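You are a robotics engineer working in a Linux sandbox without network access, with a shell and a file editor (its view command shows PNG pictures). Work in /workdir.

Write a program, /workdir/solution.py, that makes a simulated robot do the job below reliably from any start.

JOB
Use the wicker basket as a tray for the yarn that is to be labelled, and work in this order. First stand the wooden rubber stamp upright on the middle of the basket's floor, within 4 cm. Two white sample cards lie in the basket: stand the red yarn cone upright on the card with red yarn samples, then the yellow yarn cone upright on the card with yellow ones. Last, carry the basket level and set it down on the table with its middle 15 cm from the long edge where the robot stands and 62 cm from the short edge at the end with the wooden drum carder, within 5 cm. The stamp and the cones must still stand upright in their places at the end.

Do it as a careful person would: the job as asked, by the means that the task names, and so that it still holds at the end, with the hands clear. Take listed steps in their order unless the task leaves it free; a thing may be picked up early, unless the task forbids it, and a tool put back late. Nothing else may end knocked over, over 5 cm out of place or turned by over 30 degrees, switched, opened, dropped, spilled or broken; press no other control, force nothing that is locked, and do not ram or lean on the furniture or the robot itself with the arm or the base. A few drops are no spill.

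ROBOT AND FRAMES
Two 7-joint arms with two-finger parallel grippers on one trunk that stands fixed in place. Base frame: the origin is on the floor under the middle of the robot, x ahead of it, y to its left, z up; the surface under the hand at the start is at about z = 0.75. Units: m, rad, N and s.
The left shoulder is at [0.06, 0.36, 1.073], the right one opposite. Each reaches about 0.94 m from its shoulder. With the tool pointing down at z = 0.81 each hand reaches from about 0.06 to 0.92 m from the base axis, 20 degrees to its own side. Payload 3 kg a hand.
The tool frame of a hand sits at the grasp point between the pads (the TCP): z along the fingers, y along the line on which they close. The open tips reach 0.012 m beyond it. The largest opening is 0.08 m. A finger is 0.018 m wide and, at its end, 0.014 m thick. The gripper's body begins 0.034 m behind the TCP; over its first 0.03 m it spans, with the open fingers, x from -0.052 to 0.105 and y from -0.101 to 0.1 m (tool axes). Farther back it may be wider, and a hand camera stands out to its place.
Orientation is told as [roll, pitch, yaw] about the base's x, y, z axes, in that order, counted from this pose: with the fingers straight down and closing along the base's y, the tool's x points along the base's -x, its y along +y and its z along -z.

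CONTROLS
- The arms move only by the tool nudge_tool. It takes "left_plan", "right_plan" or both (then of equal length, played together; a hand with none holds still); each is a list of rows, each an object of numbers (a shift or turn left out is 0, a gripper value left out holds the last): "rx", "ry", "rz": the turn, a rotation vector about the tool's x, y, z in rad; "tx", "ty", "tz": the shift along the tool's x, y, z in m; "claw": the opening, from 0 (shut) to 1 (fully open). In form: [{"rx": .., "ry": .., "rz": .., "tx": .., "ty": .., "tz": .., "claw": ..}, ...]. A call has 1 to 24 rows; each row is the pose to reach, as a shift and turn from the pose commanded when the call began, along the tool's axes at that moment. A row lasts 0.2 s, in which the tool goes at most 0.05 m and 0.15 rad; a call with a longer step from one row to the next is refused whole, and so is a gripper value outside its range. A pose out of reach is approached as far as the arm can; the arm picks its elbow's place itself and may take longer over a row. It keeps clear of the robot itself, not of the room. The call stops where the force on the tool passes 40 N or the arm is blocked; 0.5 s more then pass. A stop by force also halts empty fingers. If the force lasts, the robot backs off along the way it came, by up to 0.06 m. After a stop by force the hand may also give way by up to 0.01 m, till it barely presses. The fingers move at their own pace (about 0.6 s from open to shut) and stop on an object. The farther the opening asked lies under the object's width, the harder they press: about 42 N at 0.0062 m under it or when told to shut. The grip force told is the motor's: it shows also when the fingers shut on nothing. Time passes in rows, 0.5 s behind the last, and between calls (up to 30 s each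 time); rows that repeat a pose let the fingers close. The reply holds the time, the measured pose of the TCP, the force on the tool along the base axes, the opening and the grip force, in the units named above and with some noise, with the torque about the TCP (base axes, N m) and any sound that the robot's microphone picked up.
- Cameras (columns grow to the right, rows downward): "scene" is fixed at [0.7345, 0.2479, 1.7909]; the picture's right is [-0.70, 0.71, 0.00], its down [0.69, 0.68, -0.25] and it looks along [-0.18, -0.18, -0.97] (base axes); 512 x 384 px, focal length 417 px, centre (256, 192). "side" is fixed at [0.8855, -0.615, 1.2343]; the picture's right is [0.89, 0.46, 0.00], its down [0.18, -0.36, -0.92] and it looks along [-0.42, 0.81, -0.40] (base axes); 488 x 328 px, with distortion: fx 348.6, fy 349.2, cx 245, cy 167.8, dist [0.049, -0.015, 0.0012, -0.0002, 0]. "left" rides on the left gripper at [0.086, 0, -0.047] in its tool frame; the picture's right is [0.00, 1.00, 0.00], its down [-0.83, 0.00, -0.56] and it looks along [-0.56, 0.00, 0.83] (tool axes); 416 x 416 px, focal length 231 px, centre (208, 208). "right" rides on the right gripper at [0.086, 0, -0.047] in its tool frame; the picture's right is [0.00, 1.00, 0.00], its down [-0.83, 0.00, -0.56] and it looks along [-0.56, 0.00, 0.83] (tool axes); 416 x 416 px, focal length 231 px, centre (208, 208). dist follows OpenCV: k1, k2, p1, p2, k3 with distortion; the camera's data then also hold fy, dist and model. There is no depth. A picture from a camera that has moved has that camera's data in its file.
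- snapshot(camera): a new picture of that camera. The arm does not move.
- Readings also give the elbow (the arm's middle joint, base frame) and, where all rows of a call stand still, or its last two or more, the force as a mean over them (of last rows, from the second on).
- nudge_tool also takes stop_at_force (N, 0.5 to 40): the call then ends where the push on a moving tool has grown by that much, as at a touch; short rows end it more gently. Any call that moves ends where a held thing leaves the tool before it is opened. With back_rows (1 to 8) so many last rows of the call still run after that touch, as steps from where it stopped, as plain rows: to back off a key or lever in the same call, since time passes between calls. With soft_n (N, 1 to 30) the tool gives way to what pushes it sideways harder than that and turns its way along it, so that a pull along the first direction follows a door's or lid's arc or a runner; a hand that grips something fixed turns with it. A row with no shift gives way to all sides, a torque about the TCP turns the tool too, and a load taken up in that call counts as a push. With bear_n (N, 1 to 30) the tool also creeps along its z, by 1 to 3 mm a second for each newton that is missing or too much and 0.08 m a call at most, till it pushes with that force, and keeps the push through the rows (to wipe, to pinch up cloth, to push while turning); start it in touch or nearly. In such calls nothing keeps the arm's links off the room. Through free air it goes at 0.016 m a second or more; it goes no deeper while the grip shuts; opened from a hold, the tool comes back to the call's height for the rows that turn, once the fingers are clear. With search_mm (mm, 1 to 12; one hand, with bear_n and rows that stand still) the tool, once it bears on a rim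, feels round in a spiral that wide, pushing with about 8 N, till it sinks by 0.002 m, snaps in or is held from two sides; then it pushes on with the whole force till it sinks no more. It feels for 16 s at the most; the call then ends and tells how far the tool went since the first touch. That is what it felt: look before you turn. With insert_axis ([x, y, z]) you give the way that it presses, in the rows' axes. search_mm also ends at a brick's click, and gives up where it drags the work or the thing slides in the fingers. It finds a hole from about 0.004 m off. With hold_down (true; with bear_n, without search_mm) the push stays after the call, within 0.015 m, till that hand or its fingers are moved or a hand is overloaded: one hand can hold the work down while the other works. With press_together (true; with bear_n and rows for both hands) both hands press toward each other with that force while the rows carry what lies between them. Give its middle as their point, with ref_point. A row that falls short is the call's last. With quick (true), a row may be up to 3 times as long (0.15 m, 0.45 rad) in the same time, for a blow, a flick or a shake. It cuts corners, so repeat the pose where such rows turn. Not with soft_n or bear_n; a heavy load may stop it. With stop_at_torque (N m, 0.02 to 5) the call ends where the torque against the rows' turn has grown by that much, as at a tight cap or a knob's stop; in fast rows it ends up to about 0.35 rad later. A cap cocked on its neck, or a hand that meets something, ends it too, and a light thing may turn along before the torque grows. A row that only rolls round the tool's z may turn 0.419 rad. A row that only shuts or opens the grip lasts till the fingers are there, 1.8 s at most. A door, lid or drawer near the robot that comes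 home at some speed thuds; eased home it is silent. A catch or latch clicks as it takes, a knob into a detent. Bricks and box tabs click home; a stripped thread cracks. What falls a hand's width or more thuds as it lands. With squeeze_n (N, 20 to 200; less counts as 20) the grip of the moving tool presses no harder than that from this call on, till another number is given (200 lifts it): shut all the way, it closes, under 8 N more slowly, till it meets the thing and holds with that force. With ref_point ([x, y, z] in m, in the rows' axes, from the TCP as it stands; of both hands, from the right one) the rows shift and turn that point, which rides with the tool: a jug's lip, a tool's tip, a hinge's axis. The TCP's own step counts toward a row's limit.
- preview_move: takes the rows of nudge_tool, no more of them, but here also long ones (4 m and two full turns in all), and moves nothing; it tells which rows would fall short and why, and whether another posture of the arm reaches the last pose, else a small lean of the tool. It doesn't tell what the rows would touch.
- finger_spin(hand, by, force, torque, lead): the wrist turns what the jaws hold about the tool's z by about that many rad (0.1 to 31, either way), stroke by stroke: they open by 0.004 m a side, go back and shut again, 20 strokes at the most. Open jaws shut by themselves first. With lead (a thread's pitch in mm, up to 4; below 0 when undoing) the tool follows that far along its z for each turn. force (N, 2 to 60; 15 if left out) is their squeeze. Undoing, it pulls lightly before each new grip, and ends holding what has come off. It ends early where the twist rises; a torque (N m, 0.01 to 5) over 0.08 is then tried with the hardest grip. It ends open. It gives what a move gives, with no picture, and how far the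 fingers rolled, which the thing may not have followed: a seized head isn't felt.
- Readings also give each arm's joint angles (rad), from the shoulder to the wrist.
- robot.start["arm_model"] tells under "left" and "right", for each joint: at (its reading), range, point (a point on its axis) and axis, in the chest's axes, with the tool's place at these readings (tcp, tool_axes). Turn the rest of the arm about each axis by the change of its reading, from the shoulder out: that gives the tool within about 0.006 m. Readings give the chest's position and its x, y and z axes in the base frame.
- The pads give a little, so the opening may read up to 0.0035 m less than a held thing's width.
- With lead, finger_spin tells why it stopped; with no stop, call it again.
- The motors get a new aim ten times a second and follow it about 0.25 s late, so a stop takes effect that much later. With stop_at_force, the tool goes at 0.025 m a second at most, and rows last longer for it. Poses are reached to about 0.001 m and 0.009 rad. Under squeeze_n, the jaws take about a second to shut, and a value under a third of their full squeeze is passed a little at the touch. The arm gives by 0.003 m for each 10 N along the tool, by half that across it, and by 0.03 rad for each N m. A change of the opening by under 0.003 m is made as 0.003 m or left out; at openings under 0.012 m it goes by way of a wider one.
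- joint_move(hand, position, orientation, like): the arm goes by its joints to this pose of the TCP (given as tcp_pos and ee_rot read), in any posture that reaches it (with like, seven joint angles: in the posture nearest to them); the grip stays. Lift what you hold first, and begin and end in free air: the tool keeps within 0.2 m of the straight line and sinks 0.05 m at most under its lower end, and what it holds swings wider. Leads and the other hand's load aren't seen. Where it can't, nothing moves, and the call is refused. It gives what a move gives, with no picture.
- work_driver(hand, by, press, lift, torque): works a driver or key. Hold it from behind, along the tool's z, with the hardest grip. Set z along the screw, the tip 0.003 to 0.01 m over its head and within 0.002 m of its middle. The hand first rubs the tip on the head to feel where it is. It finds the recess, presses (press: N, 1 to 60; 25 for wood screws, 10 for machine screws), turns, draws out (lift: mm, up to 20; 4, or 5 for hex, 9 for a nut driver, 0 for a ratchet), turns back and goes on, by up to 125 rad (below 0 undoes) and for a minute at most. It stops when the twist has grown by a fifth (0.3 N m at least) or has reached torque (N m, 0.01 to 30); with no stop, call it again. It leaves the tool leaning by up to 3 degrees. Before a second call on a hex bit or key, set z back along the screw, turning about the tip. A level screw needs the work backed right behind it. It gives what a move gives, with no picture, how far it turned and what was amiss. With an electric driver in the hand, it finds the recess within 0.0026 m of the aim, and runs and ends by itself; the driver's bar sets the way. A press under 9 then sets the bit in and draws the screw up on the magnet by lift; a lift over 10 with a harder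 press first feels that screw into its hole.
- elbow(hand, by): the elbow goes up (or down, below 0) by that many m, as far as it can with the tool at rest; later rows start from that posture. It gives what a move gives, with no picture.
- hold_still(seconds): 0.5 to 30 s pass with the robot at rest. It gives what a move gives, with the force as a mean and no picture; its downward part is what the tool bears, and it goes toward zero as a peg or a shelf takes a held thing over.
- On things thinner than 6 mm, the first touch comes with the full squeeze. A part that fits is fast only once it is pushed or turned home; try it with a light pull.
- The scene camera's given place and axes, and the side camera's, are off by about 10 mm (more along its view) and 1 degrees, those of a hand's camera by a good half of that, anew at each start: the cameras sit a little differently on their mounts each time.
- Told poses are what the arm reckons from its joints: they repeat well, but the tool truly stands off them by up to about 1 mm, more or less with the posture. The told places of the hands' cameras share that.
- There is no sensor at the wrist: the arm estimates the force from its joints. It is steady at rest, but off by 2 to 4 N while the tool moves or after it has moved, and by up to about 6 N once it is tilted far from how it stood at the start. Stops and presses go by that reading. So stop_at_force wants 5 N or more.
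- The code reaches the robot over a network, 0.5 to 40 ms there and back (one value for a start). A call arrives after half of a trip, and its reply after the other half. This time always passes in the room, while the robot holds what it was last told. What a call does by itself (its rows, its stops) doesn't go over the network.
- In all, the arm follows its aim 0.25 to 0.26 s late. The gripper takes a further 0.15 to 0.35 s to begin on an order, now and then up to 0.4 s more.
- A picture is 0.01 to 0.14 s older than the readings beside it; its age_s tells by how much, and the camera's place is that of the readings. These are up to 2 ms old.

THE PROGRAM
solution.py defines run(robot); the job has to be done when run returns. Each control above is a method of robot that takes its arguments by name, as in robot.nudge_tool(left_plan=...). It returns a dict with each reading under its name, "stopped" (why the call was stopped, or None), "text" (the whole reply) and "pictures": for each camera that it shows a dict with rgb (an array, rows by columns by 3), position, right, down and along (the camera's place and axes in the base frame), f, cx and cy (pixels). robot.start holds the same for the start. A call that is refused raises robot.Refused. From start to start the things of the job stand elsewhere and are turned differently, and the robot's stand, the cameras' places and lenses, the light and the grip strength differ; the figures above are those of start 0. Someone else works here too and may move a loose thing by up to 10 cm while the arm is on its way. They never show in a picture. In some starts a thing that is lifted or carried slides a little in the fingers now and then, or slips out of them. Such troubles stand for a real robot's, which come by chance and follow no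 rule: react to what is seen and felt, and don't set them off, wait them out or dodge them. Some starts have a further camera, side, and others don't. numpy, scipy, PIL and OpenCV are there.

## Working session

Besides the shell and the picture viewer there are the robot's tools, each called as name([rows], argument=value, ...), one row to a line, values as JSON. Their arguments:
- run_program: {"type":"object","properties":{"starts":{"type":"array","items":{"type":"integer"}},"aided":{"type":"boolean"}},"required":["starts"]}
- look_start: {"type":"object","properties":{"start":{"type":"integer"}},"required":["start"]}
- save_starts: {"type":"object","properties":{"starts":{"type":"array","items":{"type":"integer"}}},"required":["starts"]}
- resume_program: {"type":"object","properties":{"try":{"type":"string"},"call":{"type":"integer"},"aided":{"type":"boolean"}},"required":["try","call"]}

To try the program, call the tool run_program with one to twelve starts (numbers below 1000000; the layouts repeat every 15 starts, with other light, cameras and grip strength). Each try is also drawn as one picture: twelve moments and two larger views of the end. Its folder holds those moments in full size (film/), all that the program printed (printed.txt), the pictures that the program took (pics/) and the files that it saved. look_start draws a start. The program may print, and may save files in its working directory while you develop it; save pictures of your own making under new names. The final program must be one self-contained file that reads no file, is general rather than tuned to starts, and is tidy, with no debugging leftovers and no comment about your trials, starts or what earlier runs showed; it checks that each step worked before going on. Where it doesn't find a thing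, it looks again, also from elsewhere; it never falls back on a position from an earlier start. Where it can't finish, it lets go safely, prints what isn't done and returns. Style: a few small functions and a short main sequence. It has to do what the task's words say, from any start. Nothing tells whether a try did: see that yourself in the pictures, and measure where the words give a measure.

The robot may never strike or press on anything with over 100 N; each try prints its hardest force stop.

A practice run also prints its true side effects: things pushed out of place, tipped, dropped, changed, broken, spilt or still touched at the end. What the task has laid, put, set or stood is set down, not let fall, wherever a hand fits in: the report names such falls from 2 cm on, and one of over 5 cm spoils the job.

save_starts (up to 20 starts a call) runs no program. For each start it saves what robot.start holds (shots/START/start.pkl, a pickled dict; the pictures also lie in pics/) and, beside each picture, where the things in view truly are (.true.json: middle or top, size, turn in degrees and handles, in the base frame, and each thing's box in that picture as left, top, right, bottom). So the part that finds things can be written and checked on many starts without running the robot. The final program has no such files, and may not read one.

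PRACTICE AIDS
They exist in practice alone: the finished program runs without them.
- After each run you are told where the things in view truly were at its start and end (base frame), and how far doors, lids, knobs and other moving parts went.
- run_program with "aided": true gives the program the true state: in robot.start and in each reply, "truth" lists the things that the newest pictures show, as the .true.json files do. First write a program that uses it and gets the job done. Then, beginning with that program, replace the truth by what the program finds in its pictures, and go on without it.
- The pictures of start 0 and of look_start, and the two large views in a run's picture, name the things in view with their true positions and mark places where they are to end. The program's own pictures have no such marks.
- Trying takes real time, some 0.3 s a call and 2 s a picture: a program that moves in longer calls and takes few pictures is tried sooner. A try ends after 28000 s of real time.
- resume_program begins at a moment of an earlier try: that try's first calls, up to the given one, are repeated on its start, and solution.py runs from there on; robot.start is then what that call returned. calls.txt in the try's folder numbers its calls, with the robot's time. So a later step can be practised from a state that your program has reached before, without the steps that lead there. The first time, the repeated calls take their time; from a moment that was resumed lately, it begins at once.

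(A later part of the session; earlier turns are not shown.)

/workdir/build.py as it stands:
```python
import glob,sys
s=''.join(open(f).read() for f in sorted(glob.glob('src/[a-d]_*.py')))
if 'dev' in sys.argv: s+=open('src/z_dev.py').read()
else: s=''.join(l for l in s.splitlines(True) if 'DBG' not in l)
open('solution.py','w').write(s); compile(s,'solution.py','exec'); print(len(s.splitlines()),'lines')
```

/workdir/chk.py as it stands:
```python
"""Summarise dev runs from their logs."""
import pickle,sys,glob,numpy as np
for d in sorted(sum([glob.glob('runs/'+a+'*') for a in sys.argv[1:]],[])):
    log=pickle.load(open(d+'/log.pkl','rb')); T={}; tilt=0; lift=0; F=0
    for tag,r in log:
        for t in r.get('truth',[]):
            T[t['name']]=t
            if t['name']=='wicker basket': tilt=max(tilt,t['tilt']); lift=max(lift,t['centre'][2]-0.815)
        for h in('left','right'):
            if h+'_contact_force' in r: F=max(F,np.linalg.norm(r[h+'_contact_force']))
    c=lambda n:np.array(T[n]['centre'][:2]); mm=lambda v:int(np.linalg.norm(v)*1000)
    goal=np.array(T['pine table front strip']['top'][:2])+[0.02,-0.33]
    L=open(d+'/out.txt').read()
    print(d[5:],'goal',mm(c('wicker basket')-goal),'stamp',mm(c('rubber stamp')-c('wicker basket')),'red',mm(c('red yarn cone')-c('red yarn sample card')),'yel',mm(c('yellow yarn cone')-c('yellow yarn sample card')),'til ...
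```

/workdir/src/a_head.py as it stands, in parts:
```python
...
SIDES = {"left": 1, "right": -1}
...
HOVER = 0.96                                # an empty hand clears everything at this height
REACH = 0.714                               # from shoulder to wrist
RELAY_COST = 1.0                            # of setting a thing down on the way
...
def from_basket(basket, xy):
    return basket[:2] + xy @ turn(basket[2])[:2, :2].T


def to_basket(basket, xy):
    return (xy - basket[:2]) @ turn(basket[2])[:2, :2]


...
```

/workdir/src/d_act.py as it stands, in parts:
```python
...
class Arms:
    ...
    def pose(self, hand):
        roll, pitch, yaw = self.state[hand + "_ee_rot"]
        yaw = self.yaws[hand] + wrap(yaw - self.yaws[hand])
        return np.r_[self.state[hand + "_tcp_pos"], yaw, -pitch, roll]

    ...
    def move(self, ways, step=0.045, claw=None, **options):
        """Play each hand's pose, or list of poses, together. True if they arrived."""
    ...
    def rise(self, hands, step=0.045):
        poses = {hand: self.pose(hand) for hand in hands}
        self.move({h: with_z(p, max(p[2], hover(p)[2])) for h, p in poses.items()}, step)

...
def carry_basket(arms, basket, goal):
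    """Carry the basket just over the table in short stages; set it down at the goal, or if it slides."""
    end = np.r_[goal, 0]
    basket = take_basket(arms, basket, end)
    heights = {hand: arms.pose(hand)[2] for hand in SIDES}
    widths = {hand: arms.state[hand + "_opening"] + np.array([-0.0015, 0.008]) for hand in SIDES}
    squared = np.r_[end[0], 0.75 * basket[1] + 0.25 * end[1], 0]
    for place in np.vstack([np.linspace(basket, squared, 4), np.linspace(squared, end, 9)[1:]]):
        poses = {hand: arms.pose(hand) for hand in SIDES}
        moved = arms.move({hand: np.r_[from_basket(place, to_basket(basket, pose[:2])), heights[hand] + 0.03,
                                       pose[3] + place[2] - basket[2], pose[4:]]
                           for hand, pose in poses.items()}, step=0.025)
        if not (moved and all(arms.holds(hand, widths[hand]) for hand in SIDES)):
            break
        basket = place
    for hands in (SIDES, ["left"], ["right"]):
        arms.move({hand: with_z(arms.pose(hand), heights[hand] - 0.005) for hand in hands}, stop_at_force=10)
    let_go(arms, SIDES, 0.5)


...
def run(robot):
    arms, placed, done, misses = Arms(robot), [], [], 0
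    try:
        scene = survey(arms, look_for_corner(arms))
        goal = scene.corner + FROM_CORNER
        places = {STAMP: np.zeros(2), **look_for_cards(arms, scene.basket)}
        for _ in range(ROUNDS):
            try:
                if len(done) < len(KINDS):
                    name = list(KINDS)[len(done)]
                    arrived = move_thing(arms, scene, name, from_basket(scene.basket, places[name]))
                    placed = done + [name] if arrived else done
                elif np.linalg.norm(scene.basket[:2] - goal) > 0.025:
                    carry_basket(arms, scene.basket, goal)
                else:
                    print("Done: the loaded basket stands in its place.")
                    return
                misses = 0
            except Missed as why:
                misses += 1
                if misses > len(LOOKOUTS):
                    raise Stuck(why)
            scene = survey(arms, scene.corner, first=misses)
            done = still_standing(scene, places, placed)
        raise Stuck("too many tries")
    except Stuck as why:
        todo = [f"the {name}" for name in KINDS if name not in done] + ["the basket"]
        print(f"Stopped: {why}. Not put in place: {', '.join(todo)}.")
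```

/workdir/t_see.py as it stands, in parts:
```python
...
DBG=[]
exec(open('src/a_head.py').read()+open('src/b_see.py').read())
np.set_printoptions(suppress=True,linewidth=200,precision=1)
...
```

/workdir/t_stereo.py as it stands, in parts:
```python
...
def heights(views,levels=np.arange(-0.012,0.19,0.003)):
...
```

View /workdir/runs/040_start224/film.png

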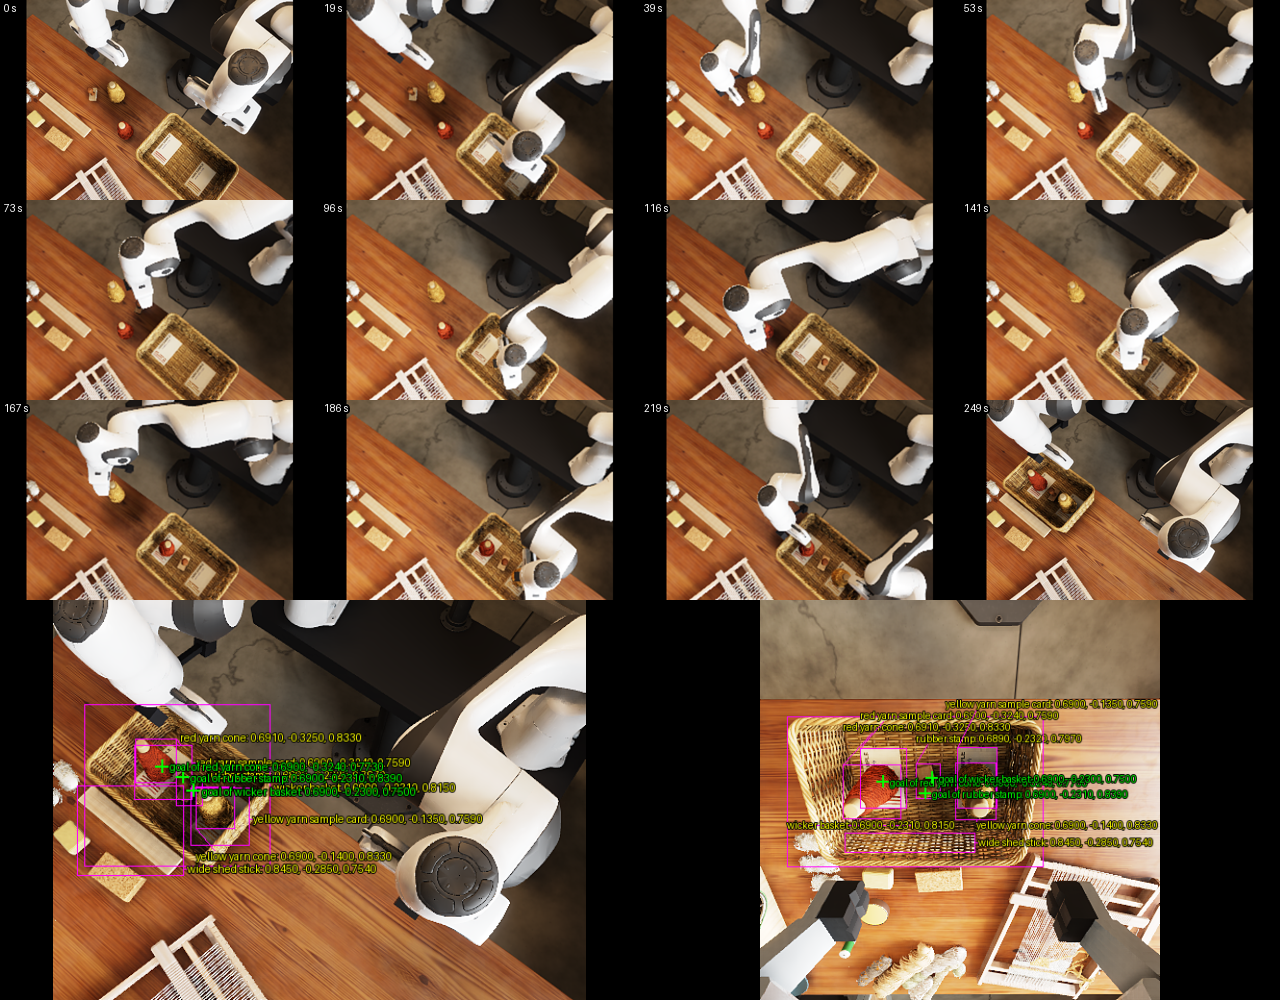

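```bash
cd /workdir && grep -A22 take_basket runs/040_start232/out.txt | cut -c1-200; python3 - <<'E'
import pickle
log=pickle.load(open('runs/040_start232/log.pkl','rb'))
for i,(t,r) in enumerate(log):
    if 176<i<200:
        print(i,t,[(x['centre'],x['tilt']) for x in r.get('truth',[]) if x['name']=='wicker basket'],r.get('left_moment'),r.get('right_moment'))
E
python3 chk.py 026_ 032_ 035_ | cut -c1-150
```

```text
>> take_basket [] [ 0.636  0.301 -0.071] ('basket', (0.75)) cpu 3.5
   #179 221.1 rows 2  [('l', [0.6479, 0.4758, 0.8869], [0.0, 0.4, -6.3], 0.012), ('r', [0.6241, 0.1254, 0.8857], [2.3, -1.9, -5.4], 0.0132)]  
   #180 222.0 rows 2  [('l', [0.6421, 0.4316, 0.8863], [1.5, 2.8, -4.5], 0.0116), ('r', [0.6261, 0.081, 0.8883], [0.6, -2.4, -4.1], 0.0132)]  
   #181 222.9 rows 2  [('l', [0.6363, 0.3869, 0.8868], [2.6, 4.3, -5.0], 0.0116), ('r', [0.6288, 0.0361, 0.8882], [-0.2, -2.6, -4.5], 0.0132)]  
   #182 223.8 rows 2  [('l', [0.6302, 0.3421, 0.8871], [-0.2, 4.7, -5.3], 0.0116), ('r', [0.6313, -0.0088, 0.8869], [1.0, -2.3, -4.1], 0.0132)]  
   #183 225.0 rows 3  [('l', [0.6304, 0.2923, 0.8873], [0.1, 2.5, -5.8], 0.012), ('r', [0.6312, -0.0583, 0.8872], [0.3, -3.2, -3.1], 0.0132)]  
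   #184 226.1 rows 3  [('l', [0.6301, 0.2423, 0.8867], [2.0, 4.5, -5.7], 0.012), ('r', [0.6305, -0.1088, 0.8873], [1.2, -3.3, -4.0], 0.0132)]  
   #185 227.2 rows 3  [('l', [0.6299, 0.1919, 0.8877], [2.2, 4.7, -6.2], 0.0116), ('r', [0.6307, -0.1588, 0.8879], [0.3, -2.3, -5.3], 0.0132)]  
   #186 228.3 rows 3  [('l', [0.6303, 0.1419, 0.8871], [0.8, 3.9, -5.6], 0.0116), ('r', [0.6311, -0.2088, 0.8874], [0.3, -1.7, -3.7], 0.0132)]  
   #187 229.4 rows 3  [('l', [0.6298, 0.0916, 0.8862], [1.3, 5.1, -5.1], 0.0116), ('r', [0.6306, -0.2587, 0.886], [0.8, -2.2, -3.5], 0.0132)]  
   #188 230.5 rows 3  [('l', [0.6297, 0.0409, 0.8875], [2.4, 3.0, -5.0], 0.0116), ('r', [0.6307, -0.3095, 0.8881], [0.7, -1.7, -3.9], 0.0132)]  
   #189 231.6 rows 3  [('l', [0.6297, -0.0094, 0.8869], [1.7, 3.4, -5.7], 0.0116), ('r', [0.6305, -0.3597, 0.8876], [0.7, -1.4, -5.1], 0.0132)]  
   #190 232.7 rows 3  [('l', [0.6294, -0.0592, 0.8873], [-0.7, 2.3, -5.6], 0.0116), ('r', [0.6303, -0.4096, 0.8868], [0.8, -2.5, -3.9], 0.0132)]  
   #191 234.5 rows 1 {'stop_at_force': 10} [('l', [0.6296, -0.0621, 0.8718], [3.4, -3.5, -1.1], 0.0116), ('r', [0.6305, -0.4122, 0.867], [2.6, -0.6, -3.2], 0.0128)] stopped in row 1 (left hand): the f
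   #192 235.5 rows 1 {'stop_at_force': 10} [('l', [0.6294, -0.0616, 0.8718], [2.6, -3.6, -0.2], 0.012)] stopped in row 1 (left hand): the force on the tool changed by as much as was asked; the command
   #193 236.8 rows 1 {'stop_at_force': 10} [('r', [0.6315, -0.4121, 0.8592], [1.7, 1.6, 0.4], 0.0116)] stopped in row 1 (right hand): the force on the tool changed by as much as was asked; the command
   #194 238.0 rows 1  [('l', [0.6288, -0.0624, 0.8683], [2.4, -0.8, 0.7], 0.0212), ('r', [0.6312, -0.4115, 0.8546], [1.0, 1.6, 0.4], 0.0216)]  
   #195 239.3 rows 1  [('l', [0.6288, -0.0623, 0.8684], [2.4, -0.8, 0.7], 0.04), ('r', [0.6312, -0.4115, 0.8546], [1.0, 1.6, 0.3], 0.0396)]  
   #196 240.8 rows 5  [('l', [0.6294, -0.0621, 0.9899], [2.8, -3.3, -1.3], 0.04), ('r', [0.6312, -0.4112, 0.9902], [2.1, -0.2, -0.4], 0.0396)]  
>> carry_basket [] None  cpu 3.5
   #197 241.5 rows 1  [('l', [0.6291, -0.062, 0.9912], [2.2, -2.3, -0.5], 0.04), ('r', [0.6312, -0.4111, 0.9902], [1.6, -0.3, 1.2], 0.0396)]  
>> survey [] (array([ 0.631, -0.238,  0.006]), {'stamp': array([ 0.631, -0.242,  0.758,  0.   ,  0.   ]), 'red cone': array([ 0.631, -0.331,  0.758,  0.   ,  0.   ]), 'yellow cone': array([ 0.632, -0.
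Done: the loaded basket stands in its place.
177 move [([0.636, 0.3, 0.815], 0)] [0.11, -0.11, -0.02] [-0.06, 0.22, 0.04]
178 move [([0.636, 0.301, 0.815], 0)] [0.57, 0.18, -0.07] [-0.43, 0.27, 0.16]
179 move [([0.636, 0.298, 0.836], 2)] [0.61, 0.15, -0.01] [-0.91, 0.26, 0.14]
180 move [([0.635, 0.253, 0.837], 3)] [0.58, 0.02, -0.04] [-0.83, 0.22, 0.2]
181 move [([0.633, 0.209, 0.837], 2)] [0.66, 0.2, 0.0] [-0.64, 0.13, 0.15]
182 move [([0.631, 0.164, 0.837], 2)] [0.53, 0.07, 0.07] [-0.57, 0.17, 0.2]
183 move [([0.631, 0.114, 0.837], 2)] [0.68, 0.14, 0.12] [-0.63, 0.08, 0.15]
184 move [([0.631, 0.064, 0.837], 2)] [0.57, 0.15, -0.14] [-0.58, 0.17, 0.23]
185 move [([0.631, 0.014, 0.837], 2)] [0.49, 0.26, 0.04] [-0.68, 0.06, 0.31]
186 move [([0.631, -0.036, 0.837], 2)] [0.69, 0.14, 0.01] [-0.73, 0.13, 0.1]
187 move [([0.631, -0.086, 0.836], 2)] [0.57, 0.06, -0.04] [-0.76, 0.03, 0.27]
188 move [([0.631, -0.137, 0.837], 2)] [0.65, 0.34, 0.02] [-0.84, 0.1, 0.25]
189 move [([0.631, -0.188, 0.837], 2)] [0.6, 0.09, -0.02] [-0.71, 0.05, 0.2]
190 move [([0.63, -0.237, 0.836], 2)] [0.84, -0.12, 0.13] [-0.59, 0.12, 0.14]
191 move [([0.631, -0.239, 0.819], 1)] [0.86, 0.32, -0.09] [-0.7, 0.6, 0.17]
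192 move [([0.631, -0.239, 0.819], 1)] [0.83, 0.39, -0.09] [-0.59, 0.24, 0.17]
193 move [([0.631, -0.238, 0.815], 0)] [0.62, 0.16, -0.07] [-0.74, 0.31, 0.15]
194 move [([0.631, -0.238, 0.815], 0)] [0.09, 0.2, -0.04] [-0.2, 0.18, -0.08]
195 move [([0.631, -0.238, 0.815], 0)] [0.09, 0.21, -0.04] [-0.19, 0.18, -0.08]
196 move [([0.631, -0.238, 0.815], 0)] [0.27, 0.21, -0.24] [0.01, 0.23, -0.06]
197 move [([0.631, -0.238, 0.815], 0)] [0.15, 0.15, -0.17] [-0.01, 0.16, -0.12]
198 move [([0.631, -0.238, 0.815], 0)] [0.16, 0.27, 0.07] [0.11, 0.31, 0.07]
199 snap [([0.631, -0.238, 0.815], 0)] None None
026_start103 goal 2 stamp 1 red 2 yel 4 tilts [0, 0, 0] btilt 1 lift 0.031 F 9 slips 0 nopick 0 Done: the loaded basket stands in its place.
026_start108 goal 3 stamp 3 red 1 yel 3 tilts [0, 0, 0] btilt 0 lift 0.032 F 6 slips 0 nopick 0 Done: the loaded basket stands in its place.
026_start109 goal 12 stamp 3 red 2 yel 1 tilts [0, 0, 0] btilt 1 lift 0.030 F 8 slips 0 nopick 0 Done: the loaded basket stands in its place.
026_start110 goal 4 stamp 10 red 5 yel 9 tilts [0, 0, 0] btilt 1 lift 0.031 F 6 slips 0 nopick 0 Done: the loaded basket stands in its place.
026_start111 goal 7 stamp 2 red 3 yel 3 tilts [0, 0, 0] btilt 2 lift 0.028 F 9 slips 1 nopick 0 Done: the loaded basket stands in its place.
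026_start112 goal 4 stamp 3 red 5 yel 2 tilts [0, 0, 0] btilt 5 lift 0.030 F 11 slips 1 nopick 0 Done: the loaded basket stands in its place.
026_start113 goal 7 stamp 2 red 3 yel 1 tilts [0, 0, 0] btilt 1 lift 0.031 F 7 slips 0 nopick 0 Done: the loaded basket stands in its place.
026_start114 goal 7 stamp 3 red 2 yel 4 tilts [0, 0, 0] btilt 0 lift 0.032 F 9 slips 1 nopick 0 Done: the loaded basket stands in its place.
032_start200 goal 16 stamp 5 red 1 yel 2 tilts [0, 0, 0] btilt 2 lift 0.028 F 6 slips 0 nopick 0 Done: the loaded basket stands in its place.
032_start201 goal 5 stamp 2 red 4 yel 3 tilts [0, 0, 0] btilt 0 lift 0.031 F 10 slips 0 nopick 0 Done: the loaded basket stands in its place.
032_start202 goal 12 stamp 1 red 3 yel 4 tilts [0, 0, 0] btilt 0 lift 0.031 F 9 slips 0 nopick 0 Done: the loaded basket stands in its place.
032_start203 goal 5 stamp 2 red 2 yel 5 tilts [0, 0, 0] btilt 0 lift 0.031 F 8 slips 0 nopick 0 Done: the loaded basket stands in its place.
032_start204 goal 6 stamp 2 red 2 yel 5 tilts [0, 0, 0] btilt 1 lift 0.031 F 10 slips 2 nopick 0 Done: the loaded basket stands in its place.
032_start205 goal 9 stamp 4 red 2 yel 7 tilts [0, 0, 0] btilt 2 lift 0.027 F 10 slips 0 nopick 0 Done: the loaded basket stands in its place.
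032_start206 goal 19 stamp 1 red 0 yel 5 tilts [0, 0, 0] btilt 0 lift 0.032 F 8 slips 0 nopick 0 Done: the loaded basket stands in its place.
032_start207 goal 4 stamp 2 red 3 yel 6 tilts [0, 0, 0] btilt 0 lift 0.031 F 7 slips 0 nopick 0 Done: the loaded basket stands in its place.
032_start208 goal 12 stamp 2 red 5 yel 2 tilts [0, 0, 0] btilt 4 lift 0.030 F 11 slips 0 nopick 0 Done: the loaded basket stands in its place.
032_start209 goal 4 stamp 2 red 5 yel 5 tilts [0, 0, 0] btilt 1 lift 0.032 F 9 slips 0 nopick 0 Done: the loaded basket stands in its place.
032_start210 goal 13 stamp 1 red 0 yel 5 tilts [0, 0, 0] btilt 0 lift 0.032 F 9 slips 3 nopick 0 Done: the loaded basket stands in its place.
032_start211 goal 9 stamp 3 red 3 yel 5 tilts [0, 0, 0] btilt 0 lift 0.031 F 7 slips 0 nopick 0 Done: the loaded basket stands in its place.
035_start212 goal 584 stamp 526 red 320 yel 640 tilts [92, 0, 0] btilt 0 lift 0.000 F 10 slips 0 nopick 1 Stopped: the basket, both cones and the upri
035_start213 goal 14 stamp 4 red 1 yel 4 tilts [0, 0, 0] btilt 1 lift 0.031 F 10 slips 0 nopick 0 Done: the loaded basket stands in its place.
035_start214 goal 9 stamp 1 red 5 yel 1 tilts [0, 0, 0] btilt 0 lift 0.031 F 8 slips 0 nopick 0 Done: the loaded basket stands in its place.
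035_start215 goal 9 stamp 3 red 2 yel 2 tilts [0, 0, 0] btilt 0 lift 0.031 F 7 slips 0 nopick 0 Done: the loaded basket stands in its place.
035_start216 goal 5 stamp 2 red 3 yel 1 tilts [0, 0, 0] btilt 0 lift 0.030 F 8 slips 0 nopick 0 Done: the loaded basket stands in its place.
035_start217 goal 7 stamp 4 red 4 yel 1 tilts [0, 0, 0] btilt 0 lift 0.031 F 9 slips 0 nopick 0 Done: the loaded basket stands in its place.
035_start218 goal 8 stamp 2 red 1 yel 3 tilts [0, 0, 0] btilt 0 lift 0.033 F 9 slips 0 nopick 0 Done: the loaded basket stands in its place.
035_start219 goal 10 stamp 2 red 3 yel 5 tilts [0, 0, 0] btilt 0 lift 0.032 F 10 slips 0 nopick 0 Done: the loaded basket stands in its place.
035_start220 goal 13 stamp 2 red 5 yel 5 tilts [0, 0, 0] btilt 1 lift 0.031 F 8 slips 1 nopick 0 Done: the loaded basket stands in its place.
035_start221 goal 584 stamp 356 red 504 yel 411 tilts [92, 0, 0] btilt 0 lift 0.000 F 4 slips 1 nopick 1 Stopped: the basket, both cones and the uprig
035_start222 goal 4 stamp 2 red 1 yel 3 tilts [0, 0, 0] btilt 0 lift 0.032 F 11 slips 0 nopick 0 Done: the loaded basket stands in its place.
035_start223 goal 6 stamp 2 red 2 yel 3 tilts [0, 0, 0] btilt 1 lift 0.031 F 8 slips 0 nopick 0 Done: the loaded basket stands in its place.
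```

```bash
cd /workdir && python3 - <<'E'
p='src/d_act.py'; s=open(p).read()
s=s.replace('''        moved = arms.move({hand: np.r_[from_basket(place, to_basket(basket, pose[:2])), heights[hand] + 0.03,
''','''        moved = arms.move({hand: np.r_[from_basket(place, to_basket(basket, pose[:2])), heights[hand] + LIFT,
''')
s=s.replace('''    except Stuck as why:
        todo''','''    except Stuck as why:
        arms.rise(SIDES)
        todo''')
open(p,'w').write(s)
p='src/a_head.py'; s=open(p).read()
s=s.replace('''REACH = 0.714 ''','''LIFT = 0.04                                 # the basket is carried this far over the table
REACH = 0.714 ''')
open(p,'w').write(s)
E
python3 build.py; awk 'length>110{print FILENAME": "FNR": "length}' solution.py; python3 -m pyflakes solution.py; python3 build.py dev
```

```text
731 lines
solution.py: 47: 114
solution.py: 286: 115
solution.py: 287: 113
solution.py: 572: 111
771 lines
python3.13: No module named pyflakes
```

run_program(starts=[236,237,238,239,240,241,242,243,244,245,246,247], aided=true)

```text
start 236: the program ran to its end; ended at 257 s after 213 calls; force stops 0; side effects: none; picture: runs/041_start236/film.png
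truly, at the start (base frame, m): rubber stamp middle [0.61, -0.332, 0.789], turned 87.0 degrees; wicker basket middle [0.679, 0.304, 0.815], turned 91.0 degrees; red yarn cone middle [0.735, -0.102, 0.825], turned -73.0 degrees; red yarn sample card middle [0.678, 0.399, 0.759], turned 1.0 degrees; yellow yarn cone middle [0.581, -0.19, 0.825], turned -155.0 degrees; yellow yarn sample card middle [0.68, 0.209, 0.759], turned 1.0 degrees; pine table front strip top [0.67, 0.05, 0.75], turned -90.0 degrees
truly, at the end (base frame, m): rubber stamp middle [0.691, -0.276, 0.797], turned 67.0 degrees; wicker basket middle [0.691, -0.275, 0.815], turned 90.0 degrees; red yarn cone middle [0.693, -0.18, 0.833], turned -24.0 degrees; red yarn sample card middle [0.691, -0.18, 0.759], turned 0.0 degrees; yellow yarn cone middle [0.69, -0.366, 0.833], turned -155.0 degrees; yellow yarn sample card middle [0.691, -0.369, 0.759], turned 0.0 degrees; pine table front strip top [0.67, 0.05, 0.75], turned -90.0 degrees
truly, parts that move: warp beam wing nut turns from 0 (shut) to 180 (open) degrees: 0 at the start, 0 to 0 on the way, 0 at the end; row counter count key slides from 0 (shut) to 2 (open) mm: -0 at the start, -0 to -0 on the way, -0 at the end; warp beam turns from 0 (shut) to -14 (open) degrees: -0 at the start, -0 to -0 on the way, -0 at the end; row counter reset key slides from 0 (shut) to 2 (open) mm: -0 at the start, -0 to -0 on the way, -0 at the end
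Done: the loaded basket stands in its place. | slips 0 | missed 0 | moves 4 carries 1

start 237: the program ran to its end; ended at 256 s after 213 calls; force stops 0; side effects: none; picture: runs/041_start237/film.png
truly, at the start (base frame, m): rubber stamp middle [0.727, -0.18, 0.789], turned -4.0 degrees; wicker basket middle [0.656, 0.383, 0.815], turned 96.0 degrees; red yarn cone middle [0.759, 0.062, 0.825], turned -74.0 degrees; red yarn sample card middle [0.646, 0.477, 0.759], turned 6.0 degrees; yellow yarn cone middle [0.645, -0.012, 0.825], turned 31.0 degrees; yellow yarn sample card middle [0.667, 0.288, 0.759], turned 6.0 degrees; pine table front strip top [0.67, 0.1, 0.75], turned -90.0 degrees
truly, at the end (base frame, m): rubber stamp middle [0.698, -0.223, 0.797], turned -10.0 degrees; wicker basket middle [0.696, -0.218, 0.815], turned 90.0 degrees; red yarn cone middle [0.699, -0.129, 0.833], turned -98.0 degrees; red yarn sample card middle [0.696, -0.123, 0.759], turned 0.0 degrees; yellow yarn cone middle [0.699, -0.315, 0.833], turned 26.0 degrees; yellow yarn sample card middle [0.696, -0.312, 0.759], turned 1.0 degrees; pine table front strip top [0.67, 0.1, 0.75], turned -90.0 degrees; wide shed stick middle [0.845, -0.285, 0.754], turned -90.0 degrees
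truly, parts that move: row counter reset key slides from 0 (shut) to 2 (open) mm: -0 at the start, -0 to -0 on the way, -0 at the end; row counter count key slides from 0 (shut) to 2 (open) mm: -0 at the start, -0 to -0 on the way, -0 at the end; warp beam wing nut turns from 0 (shut) to 180 (open) degrees: 0 at the start, 0 to 0 on the way, 0 at the end; warp beam turns from 0 (shut) to -14 (open) degrees: -0 at the start, -0 to -0 on the way, -0 at the end
Done: the loaded basket stands in its place. | slips 0 | missed 0 | moves 4 carries 1

start 238: the program ran to its end; ended at 254 s after 213 calls; force stops 0; side effects: none; picture: runs/041_start238/film.png
truly, at the start (base frame, m): rubber stamp middle [0.601, -0.248, 0.789], turned 46.0 degrees; wicker basket middle [0.62, 0.251, 0.815], turned 98.0 degrees; red yarn cone middle [0.667, -0.076, 0.825], turned -68.0 degrees; red yarn sample card middle [0.607, 0.345, 0.759], turned 8.0 degrees; yellow yarn cone middle [0.552, -0.059, 0.825], turned -50.0 degrees; yellow yarn sample card middle [0.633, 0.157, 0.759], turned 8.0 degrees; pine table front strip top [0.62, 0.05, 0.75], turned -90.0 degrees; wide shed stick middle [0.795, -0.335, 0.754], turned -90.0 degrees
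truly, at the end (base frame, m): rubber stamp middle [0.637, -0.287, 0.797], turned 37.0 degrees; wicker basket middle [0.635, -0.285, 0.815], turned 90.0 degrees; red yarn cone middle [0.633, -0.197, 0.833], turned -77.0 degrees; red yarn sample card middle [0.635, -0.194, 0.759], turned -1.0 degrees; yellow yarn cone middle [0.638, -0.389, 0.833], turned -57.0 degrees; yellow yarn sample card middle [0.634, -0.384, 0.759], turned 1.0 degrees; pine table front strip top [0.62, 0.05, 0.75], turned -90.0 degrees; wide shed stick middle [0.795, -0.335, 0.754], turned -90.0 degrees
truly, parts that move: warp beam wing nut turns from 0 (shut) to 180 (open) degrees: 0 at the start, 0 to 0 on the way, 0 at the end; row counter reset key slides from 0 (shut) to 2 (open) mm: -0 at the start, -0 to -0 on the way, -0 at the end; warp beam turns from 0 (shut) to -14 (open) degrees: -0 at the start, -0 to -0 on the way, -0 at the end; row counter count key slides from 0 (shut) to 2 (open) mm: -0 at the start, -0 to -0 on the way, -0 at the end
Done: the loaded basket stands in its place. | slips 0 | missed 0 | moves 4 carries 1

start 239: the program ran to its end; ended at 260 s after 213 calls; force stops 0; side effects: none; picture: runs/041_start239/film.png
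truly, at the start (base frame, m): rubber stamp middle [0.689, -0.245, 0.789], turned -142.0 degrees; wicker basket middle [0.686, 0.289, 0.815], turned -94.0 degrees; red yarn cone middle [0.733, 0.0, 0.825], turned -22.0 degrees; red yarn sample card middle [0.68, 0.194, 0.759], turned 176.0 degrees; yellow yarn cone middle [0.623, -0.15, 0.825], turned -74.0 degrees; yellow yarn sample card middle [0.692, 0.384, 0.759], turned 176.0 degrees; pine table front strip top [0.67, 0.1, 0.75], turned -90.0 degrees
truly, at the end (base frame, m): rubber stamp middle [0.684, -0.228, 0.797], turned -169.0 degrees; wicker basket middle [0.683, -0.231, 0.815], turned -90.0 degrees; red yarn cone middle [0.683, -0.322, 0.833], turned -38.0 degrees; red yarn sample card middle [0.683, -0.326, 0.759], turned 180.0 degrees; yellow yarn cone middle [0.684, -0.136, 0.833], turned -70.0 degrees; yellow yarn sample card middle [0.684, -0.136, 0.759], turned 180.0 degrees; pine table front strip top [0.67, 0.1, 0.75], turned -90.0 degrees; wide shed stick middle [0.845, -0.285, 0.754], turned -90.0 degrees
truly, parts that move: warp beam turns from 0 (shut) to -14 (open) degrees: -0 at the start, -0 to -0 on the way, -0 at the end; warp beam wing nut turns from 0 (shut) to 180 (open) degrees: 0 at the start, 0 to 0 on the way, 0 at the end; row counter count key slides from 0 (shut) to 2 (open) mm: -0 at the start, -0 to -0 on the way, -0 at the end; row counter reset key slides from 0 (shut) to 2 (open) mm: -0 at the start, -0 to -0 on the way, -0 at the end
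Done: the loaded basket stands in its place. | slips 0 | missed 0 | moves 4 carries 1

start 240: the program ran to its end; ended at 373 s after 315 calls; force stops 0; side effects: none; picture: runs/041_start240/film.png
truly, at the start (base frame, m): rubber stamp middle [0.732, -0.18, 0.789], turned 39.0 degrees; wicker basket middle [0.69, 0.3, 0.815], turned -90.0 degrees; red yarn cone middle [0.762, -0.071, 0.825], turned -86.0 degrees; red yarn sample card middle [0.69, 0.205, 0.759], turned 180.0 degrees; yellow yarn cone middle [0.606, -0.095, 0.825], turned 97.0 degrees; yellow yarn sample card middle [0.69, 0.395, 0.759], turned 180.0 degrees; pine table front strip top [0.67, 0.15, 0.75], turned -90.0 degrees
truly, at the end (base frame, m): rubber stamp middle [0.682, -0.188, 0.797], turned 29.0 degrees; wicker basket middle [0.685, -0.187, 0.815], turned -90.0 degrees; red yarn cone middle [0.684, -0.283, 0.833], turned -84.0 degrees; red yarn sample card middle [0.685, -0.282, 0.759], turned -180.0 degrees; yellow yarn cone middle [0.686, -0.097, 0.833], turned 102.0 degrees; yellow yarn sample card middle [0.685, -0.094, 0.759], turned -179.0 degrees; pine table front strip top [0.67, 0.15, 0.75], turned -90.0 degrees; wide shed stick middle [0.845, -0.235, 0.754], turned -90.0 degrees
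truly, parts that move: warp beam turns from 0 (shut) to -14 (open) degrees: -0 at the start, -0 to -0 on the way, -0 at the end; warp beam wing nut turns from 0 (shut) to 180 (open) degrees: 0 at the start, 0 to 0 on the way, 0 at the end; row counter count key slides from 0 (shut) to 2 (open) mm: -0 at the start, -0 to -0 on the way, -0 at the end; row counter reset key slides from 0 (shut) to 2 (open) mm: -0 at the start, -0 to -0 on the way, -0 at the end
Done: the loaded basket stands in its place. | slips 3 | missed 0 | moves 7 carries 1

start 241: the program ran to its end; ended at 259 s after 214 calls; force stops 0; side effects: none; picture: runs/041_start241/film.png
truly, at the start (base frame, m): rubber stamp middle [0.642, -0.22, 0.789], turned -152.0 degrees; wicker basket middle [0.64, 0.3, 0.815], turned -90.0 degrees; red yarn cone middle [0.726, -0.009, 0.825], turned -116.0 degrees; red yarn sample card middle [0.64, 0.205, 0.759], turned 180.0 degrees; yellow yarn cone middle [0.549, -0.102, 0.825], turned 70.0 degrees; yellow yarn sample card middle [0.64, 0.395, 0.759], turned 180.0 degrees; pine table front strip top [0.62, 0.15, 0.75], turned -90.0 degrees; wide shed stick middle [0.795, -0.235, 0.754], turned -90.0 degrees; sanding block middle [0.89, -0.17, 0.765], turned -86.0 degrees; waxing sponge middle [0.89, -0.32, 0.764]
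truly, at the end (base frame, m): rubber stamp middle [0.643, -0.171, 0.797], turned -114.0 degrees; wicker basket middle [0.641, -0.178, 0.815], turned -90.0 degrees; red yarn cone middle [0.646, -0.266, 0.833], turned -115.0 degrees; red yarn sample card middle [0.642, -0.272, 0.759], turned -179.0 degrees; yellow yarn cone middle [0.646, -0.078, 0.833], turned 71.0 degrees; yellow yarn sample card middle [0.641, -0.083, 0.759], turned -180.0 degrees; pine table front strip top [0.62, 0.15, 0.75], turned -90.0 degrees; wide shed stick middle [0.795, -0.235, 0.754], turned -90.0 degrees; sanding block middle [0.89, -0.17, 0.765], turned -86.0 degrees
truly, parts that move: warp beam turns from 0 (shut) to -14 (open) degrees: -0 at the start, -0 to -0 on the way, -0 at the end; warp beam wing nut turns from 0 (shut) to 180 (open) degrees: 0 at the start, 0 to 0 on the way, 0 at the end; row counter reset key slides from 0 (shut) to 2 (open) mm: -0 at the start, -0 to -0 on the way, -0 at the end; row counter count key slides from 0 (shut) to 2 (open) mm: -0 at the start, -0 to -0 on the way, -0 at the end
Done: the loaded basket stands in its place. | slips 0 | missed 0 | moves 4 carries 1

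start 242: the program ran to its end; ended at 420 s after 348 calls; force stops 0; side effects: none; picture: runs/041_start242/film.png
truly, at the start (base frame, m): rubber stamp middle [0.699, -0.354, 0.789], turned -105.0 degrees; wicker basket middle [0.718, 0.304, 0.815], turned -85.0 degrees; red yarn cone middle [0.739, -0.111, 0.825], turned 49.0 degrees; red yarn sample card middle [0.726, 0.209, 0.759], turned -175.0 degrees; yellow yarn cone middle [0.589, -0.231, 0.825], turned -63.0 degrees; yellow yarn sample card middle [0.71, 0.398, 0.759], turned -175.0 degrees; pine table front strip top [0.67, 0.05, 0.75], turned -90.0 degrees; wide shed stick middle [0.845, -0.335, 0.754], turned -90.0 degrees
truly, at the end (base frame, m): rubber stamp middle [0.689, -0.274, 0.797], turned -110.0 degrees; wicker basket middle [0.689, -0.275, 0.815], turned -90.0 degrees; red yarn cone middle [0.69, -0.366, 0.833], turned 57.0 degrees; red yarn sample card middle [0.689, -0.369, 0.759], turned 180.0 degrees; yellow yarn cone middle [0.69, -0.179, 0.833], turned -62.0 degrees; yellow yarn sample card middle [0.689, -0.179, 0.759], turned -180.0 degrees; pine table front strip top [0.67, 0.05, 0.75], turned -90.0 degrees
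truly, parts that move: warp beam wing nut turns from 0 (shut) to 180 (open) degrees: 0 at the start, 0 to 0 on the way, 0 at the end; row counter count key slides from 0 (shut) to 2 (open) mm: -0 at the start, -0 to -0 on the way, -0 at the end; warp beam turns from 0 (shut) to -14 (open) degrees: -0 at the start, -0 to -0 on the way, -0 at the end; row counter reset key slides from 0 (shut) to 2 (open) mm: -0 at the start, -0 to -0 on the way, -0 at the end
Done: the loaded basket stands in its place. | slips 4 | missed 0 | moves 8 carries 1

start 243: the program ran to its end; ended at 255 s after 214 calls; force stops 0; side effects: none; picture: runs/041_start243/film.png
truly, at the start (base frame, m): rubber stamp middle [0.656, -0.179, 0.789], turned 153.0 degrees; wicker basket middle [0.61, 0.367, 0.815], turned 100.0 degrees; red yarn cone middle [0.673, 0.016, 0.825], turned -11.0 degrees; red yarn sample card middle [0.594, 0.461, 0.759], turned 10.0 degrees; yellow yarn cone middle [0.551, -0.076, 0.825], turned 71.0 degrees; yellow yarn sample card middle [0.626, 0.273, 0.759], turned 10.0 degrees; pine table front strip top [0.62, 0.15, 0.75], turned -90.0 degrees
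truly, at the end (base frame, m): rubber stamp middle [0.645, -0.186, 0.797], turned 172.0 degrees; wicker basket middle [0.643, -0.187, 0.815], turned 90.0 degrees; red yarn cone middle [0.646, -0.094, 0.833], turned -21.0 degrees; red yarn sample card middle [0.644, -0.093, 0.759], turned -1.0 degrees; yellow yarn cone middle [0.645, -0.281, 0.833], turned 61.0 degrees; yellow yarn sample card middle [0.643, -0.281, 0.759], turned 1.0 degrees; pine table front strip top [0.62, 0.15, 0.75], turned -90.0 degrees; wide shed stick middle [0.795, -0.235, 0.754], turned -90.0 degrees; sanding block middle [0.89, -0.17, 0.765], turned -86.0 degrees
truly, parts that move: warp beam turns from 0 (shut) to -14 (open) degrees: -0 at the start, -0 to -0 on the way, -0 at the end; warp beam wing nut turns from 0 (shut) to 180 (open) degrees: 0 at the start, 0 to 0 on the way, 0 at the end; row counter reset key slides from 0 (shut) to 2 (open) mm: -0 at the start, -0 to -0 on the way, -0 at the end; row counter count key slides from 0 (shut) to 2 (open) mm: -0 at the start, -0 to -0 on the way, -0 at the end
Done: the loaded basket stands in its place. | slips 0 | missed 0 | moves 4 carries 1

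start 244: the program ran to its end; ended at 270 s after 213 calls; force stops 0; side effects: none; picture: runs/041_start244/film.png
truly, at the start (base frame, m): rubber stamp middle [0.769, -0.217, 0.789], turned -97.0 degrees; wicker basket middle [0.696, 0.285, 0.815], turned 87.0 degrees; red yarn cone middle [0.809, -0.061, 0.825], turned 110.0 degrees; red yarn sample card middle [0.702, 0.38, 0.759], turned -3.0 degrees; yellow yarn cone middle [0.677, -0.089, 0.825], turned 20.0 degrees; yellow yarn sample card middle [0.69, 0.19, 0.759], turned -3.0 degrees; pine table front strip top [0.72, 0.1, 0.75], turned -90.0 degrees
truly, at the end (base frame, m): rubber stamp middle [0.723, -0.205, 0.797], turned -122.0 degrees; wicker basket middle [0.738, -0.223, 0.815], turned 90.0 degrees; red yarn cone middle [0.741, -0.13, 0.833], turned -166.0 degrees; red yarn sample card middle [0.738, -0.127, 0.759], turned 0.0 degrees; yellow yarn cone middle [0.742, -0.311, 0.833], turned 27.0 degrees; yellow yarn sample card middle [0.739, -0.316, 0.759], turned 0.0 degrees; pine table front strip top [0.72, 0.1, 0.75], turned -90.0 degrees
truly, parts that move: warp beam turns from 0 (shut) to -14 (open) degrees: -0 at the start, -0 to -0 on the way, -0 at the end; warp beam wing nut turns from 0 (shut) to 180 (open) degrees: 0 at the start, 0 to 0 on the way, 0 at the end; row counter reset key slides from 0 (shut) to 2 (open) mm: -0 at the start, -0 to -0 on the way, -0 at the end; row counter count key slides from 0 (shut) to 2 (open) mm: -0 at the start, -0 to -0 on the way, -0 at the end
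Done: the loaded basket stands in its place. | slips 0 | missed 0 | moves 4 carries 1

start 245: the program ran to its end; ended at 204 s after 177 calls; force stops 0; side effects: none; picture: runs/041_start245/film.png
truly, at the start (base frame, m): rubber stamp middle [0.71, -0.282, 0.789], turned 106.0 degrees; wicker basket middle [0.693, 0.109, 0.815], turned 100.0 degrees; red yarn cone middle [0.742, -0.167, 0.825], turned -83.0 degrees; red yarn sample card middle [0.676, 0.203, 0.759], turned 10.0 degrees; yellow yarn cone middle [0.618, -0.194, 0.825], turned 84.0 degrees; yellow yarn sample card middle [0.71, 0.015, 0.759], turned 10.0 degrees; pine table front strip top [0.67, 0.05, 0.75], turned -90.0 degrees; wide shed stick middle [0.845, -0.335, 0.754], turned -90.0 degrees
truly, at the end (base frame, m): rubber stamp middle [0.687, -0.267, 0.797], turned 56.0 degrees; wicker basket middle [0.689, -0.272, 0.815], turned 90.0 degrees; red yarn cone middle [0.689, -0.173, 0.833], turned -83.0 degrees; red yarn sample card middle [0.689, -0.176, 0.759], turned -1.0 degrees; yellow yarn cone middle [0.686, -0.363, 0.833], turned 74.0 degrees; yellow yarn sample card middle [0.689, -0.367, 0.759], turned 0.0 degrees; pine table front strip top [0.67, 0.05, 0.75], turned -90.0 degrees
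truly, parts that move: warp beam turns from 0 (shut) to -14 (open) degrees: -0 at the start, -0 to -0 on the way, -0 at the end; warp beam wing nut turns from 0 (shut) to 180 (open) degrees: 0 at the start, 0 to 0 on the way, 0 at the end; row counter count key slides from 0 (shut) to 2 (open) mm: -0 at the start, -0 to -0 on the way, -0 at the end; row counter reset key slides from 0 (shut) to 2 (open) mm: -0 at the start, -0 to -0 on the way, -0 at the end
Done: the loaded basket stands in its place. | slips 0 | missed 0 | moves 3 carries 1

start 246: the program ran to its end; ended at 210 s after 179 calls; force stops 0; side effects: none; picture: runs/041_start246/film.png
truly, at the start (base frame, m): rubber stamp middle [0.647, -0.157, 0.789], turned 147.0 degrees; wicker basket middle [0.602, 0.307, 0.815], turned 87.0 degrees; red yarn cone middle [0.735, -0.011, 0.825], turned -157.0 degrees; red yarn sample card middle [0.606, 0.402, 0.759], turned -3.0 degrees; yellow yarn cone middle [0.616, -0.036, 0.825], turned -135.0 degrees; yellow yarn sample card middle [0.598, 0.212, 0.759], turned -3.0 degrees; pine table front strip top [0.62, 0.15, 0.75], turned -90.0 degrees; wide shed stick middle [0.795, -0.235, 0.754], turned -90.0 degrees
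truly, at the end (base frame, m): rubber stamp middle [0.636, -0.177, 0.797], turned 140.0 degrees; wicker basket middle [0.634, -0.181, 0.815], turned 90.0 degrees; red yarn cone middle [0.637, -0.084, 0.833], turned -164.0 degrees; red yarn sample card middle [0.634, -0.086, 0.759], turned 0.0 degrees; yellow yarn cone middle [0.638, -0.275, 0.833], turned -132.0 degrees; yellow yarn sample card middle [0.635, -0.276, 0.759], turned 0.0 degrees; pine table front strip top [0.62, 0.15, 0.75], turned -90.0 degrees; wide shed stick middle [0.795, -0.235, 0.754], turned -90.0 degrees; sanding block middle [0.89, -0.17, 0.765], turned -86.0 degrees
truly, parts that move: warp beam turns from 0 (shut) to -14 (open) degrees: -0 at the start, -0 to -0 on the way, -0 at the end; warp beam wing nut turns from 0 (shut) to 180 (open) degrees: 0 at the start, 0 to 0 on the way, 0 at the end; row counter reset key slides from 0 (shut) to 2 (open) mm: -0 at the start, -0 to -0 on the way, -0 at the end; row counter count key slides from 0 (shut) to 2 (open) mm: -0 at the start, -0 to -0 on the way, -0 at the end
Done: the loaded basket stands in its place. | slips 0 | missed 0 | moves 3 carries 1

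start 247: the program ran to its end; ended at 256 s after 212 calls; force stops 0; side effects: none; picture: runs/041_start247/film.png
truly, at the start (base frame, m): rubber stamp middle [0.711, -0.134, 0.789], turned 134.0 degrees; wicker basket middle [0.636, 0.3, 0.815], turned -94.0 degrees; red yarn cone middle [0.734, -0.033, 0.825], turned -115.0 degrees; red yarn sample card middle [0.629, 0.205, 0.759], turned 176.0 degrees; yellow yarn cone middle [0.598, -0.006, 0.825], turned 41.0 degrees; yellow yarn sample card middle [0.643, 0.395, 0.759], turned 176.0 degrees; pine table front strip top [0.62, 0.1, 0.75], turned -90.0 degrees; wide shed stick middle [0.795, -0.285, 0.754], turned -90.0 degrees
truly, at the end (base frame, m): rubber stamp middle [0.639, -0.234, 0.797], turned 138.0 degrees; wicker basket middle [0.637, -0.231, 0.815], turned -90.0 degrees; red yarn cone middle [0.64, -0.325, 0.833], turned -110.0 degrees; red yarn sample card middle [0.637, -0.324, 0.759], turned -180.0 degrees; yellow yarn cone middle [0.641, -0.137, 0.833], turned 48.0 degrees; yellow yarn sample card middle [0.637, -0.135, 0.759], turned -180.0 degrees; pine table front strip top [0.62, 0.1, 0.75], turned -90.0 degrees; wide shed stick middle [0.795, -0.285, 0.754], turned -90.0 degrees
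truly, parts that move: warp beam turns from 0 (shut) to -14 (open) degrees: -0 at the start, -0 to -0 on the way, -0 at the end; warp beam wing nut turns from 0 (shut) to 180 (open) degrees: 0 at the start, 0 to 0 on the way, 0 at the end; row counter reset key slides from 0 (shut) to 2 (open) mm: -0 at the start, -0 to -0 on the way, -0 at the end; row counter count key slides from 0 (shut) to 2 (open) mm: -0 at the start, -0 to -0 on the way, -0 at the end
Done: the loaded basket stands in its place. | slips 0 | missed 0 | moves 4 carries 1
```

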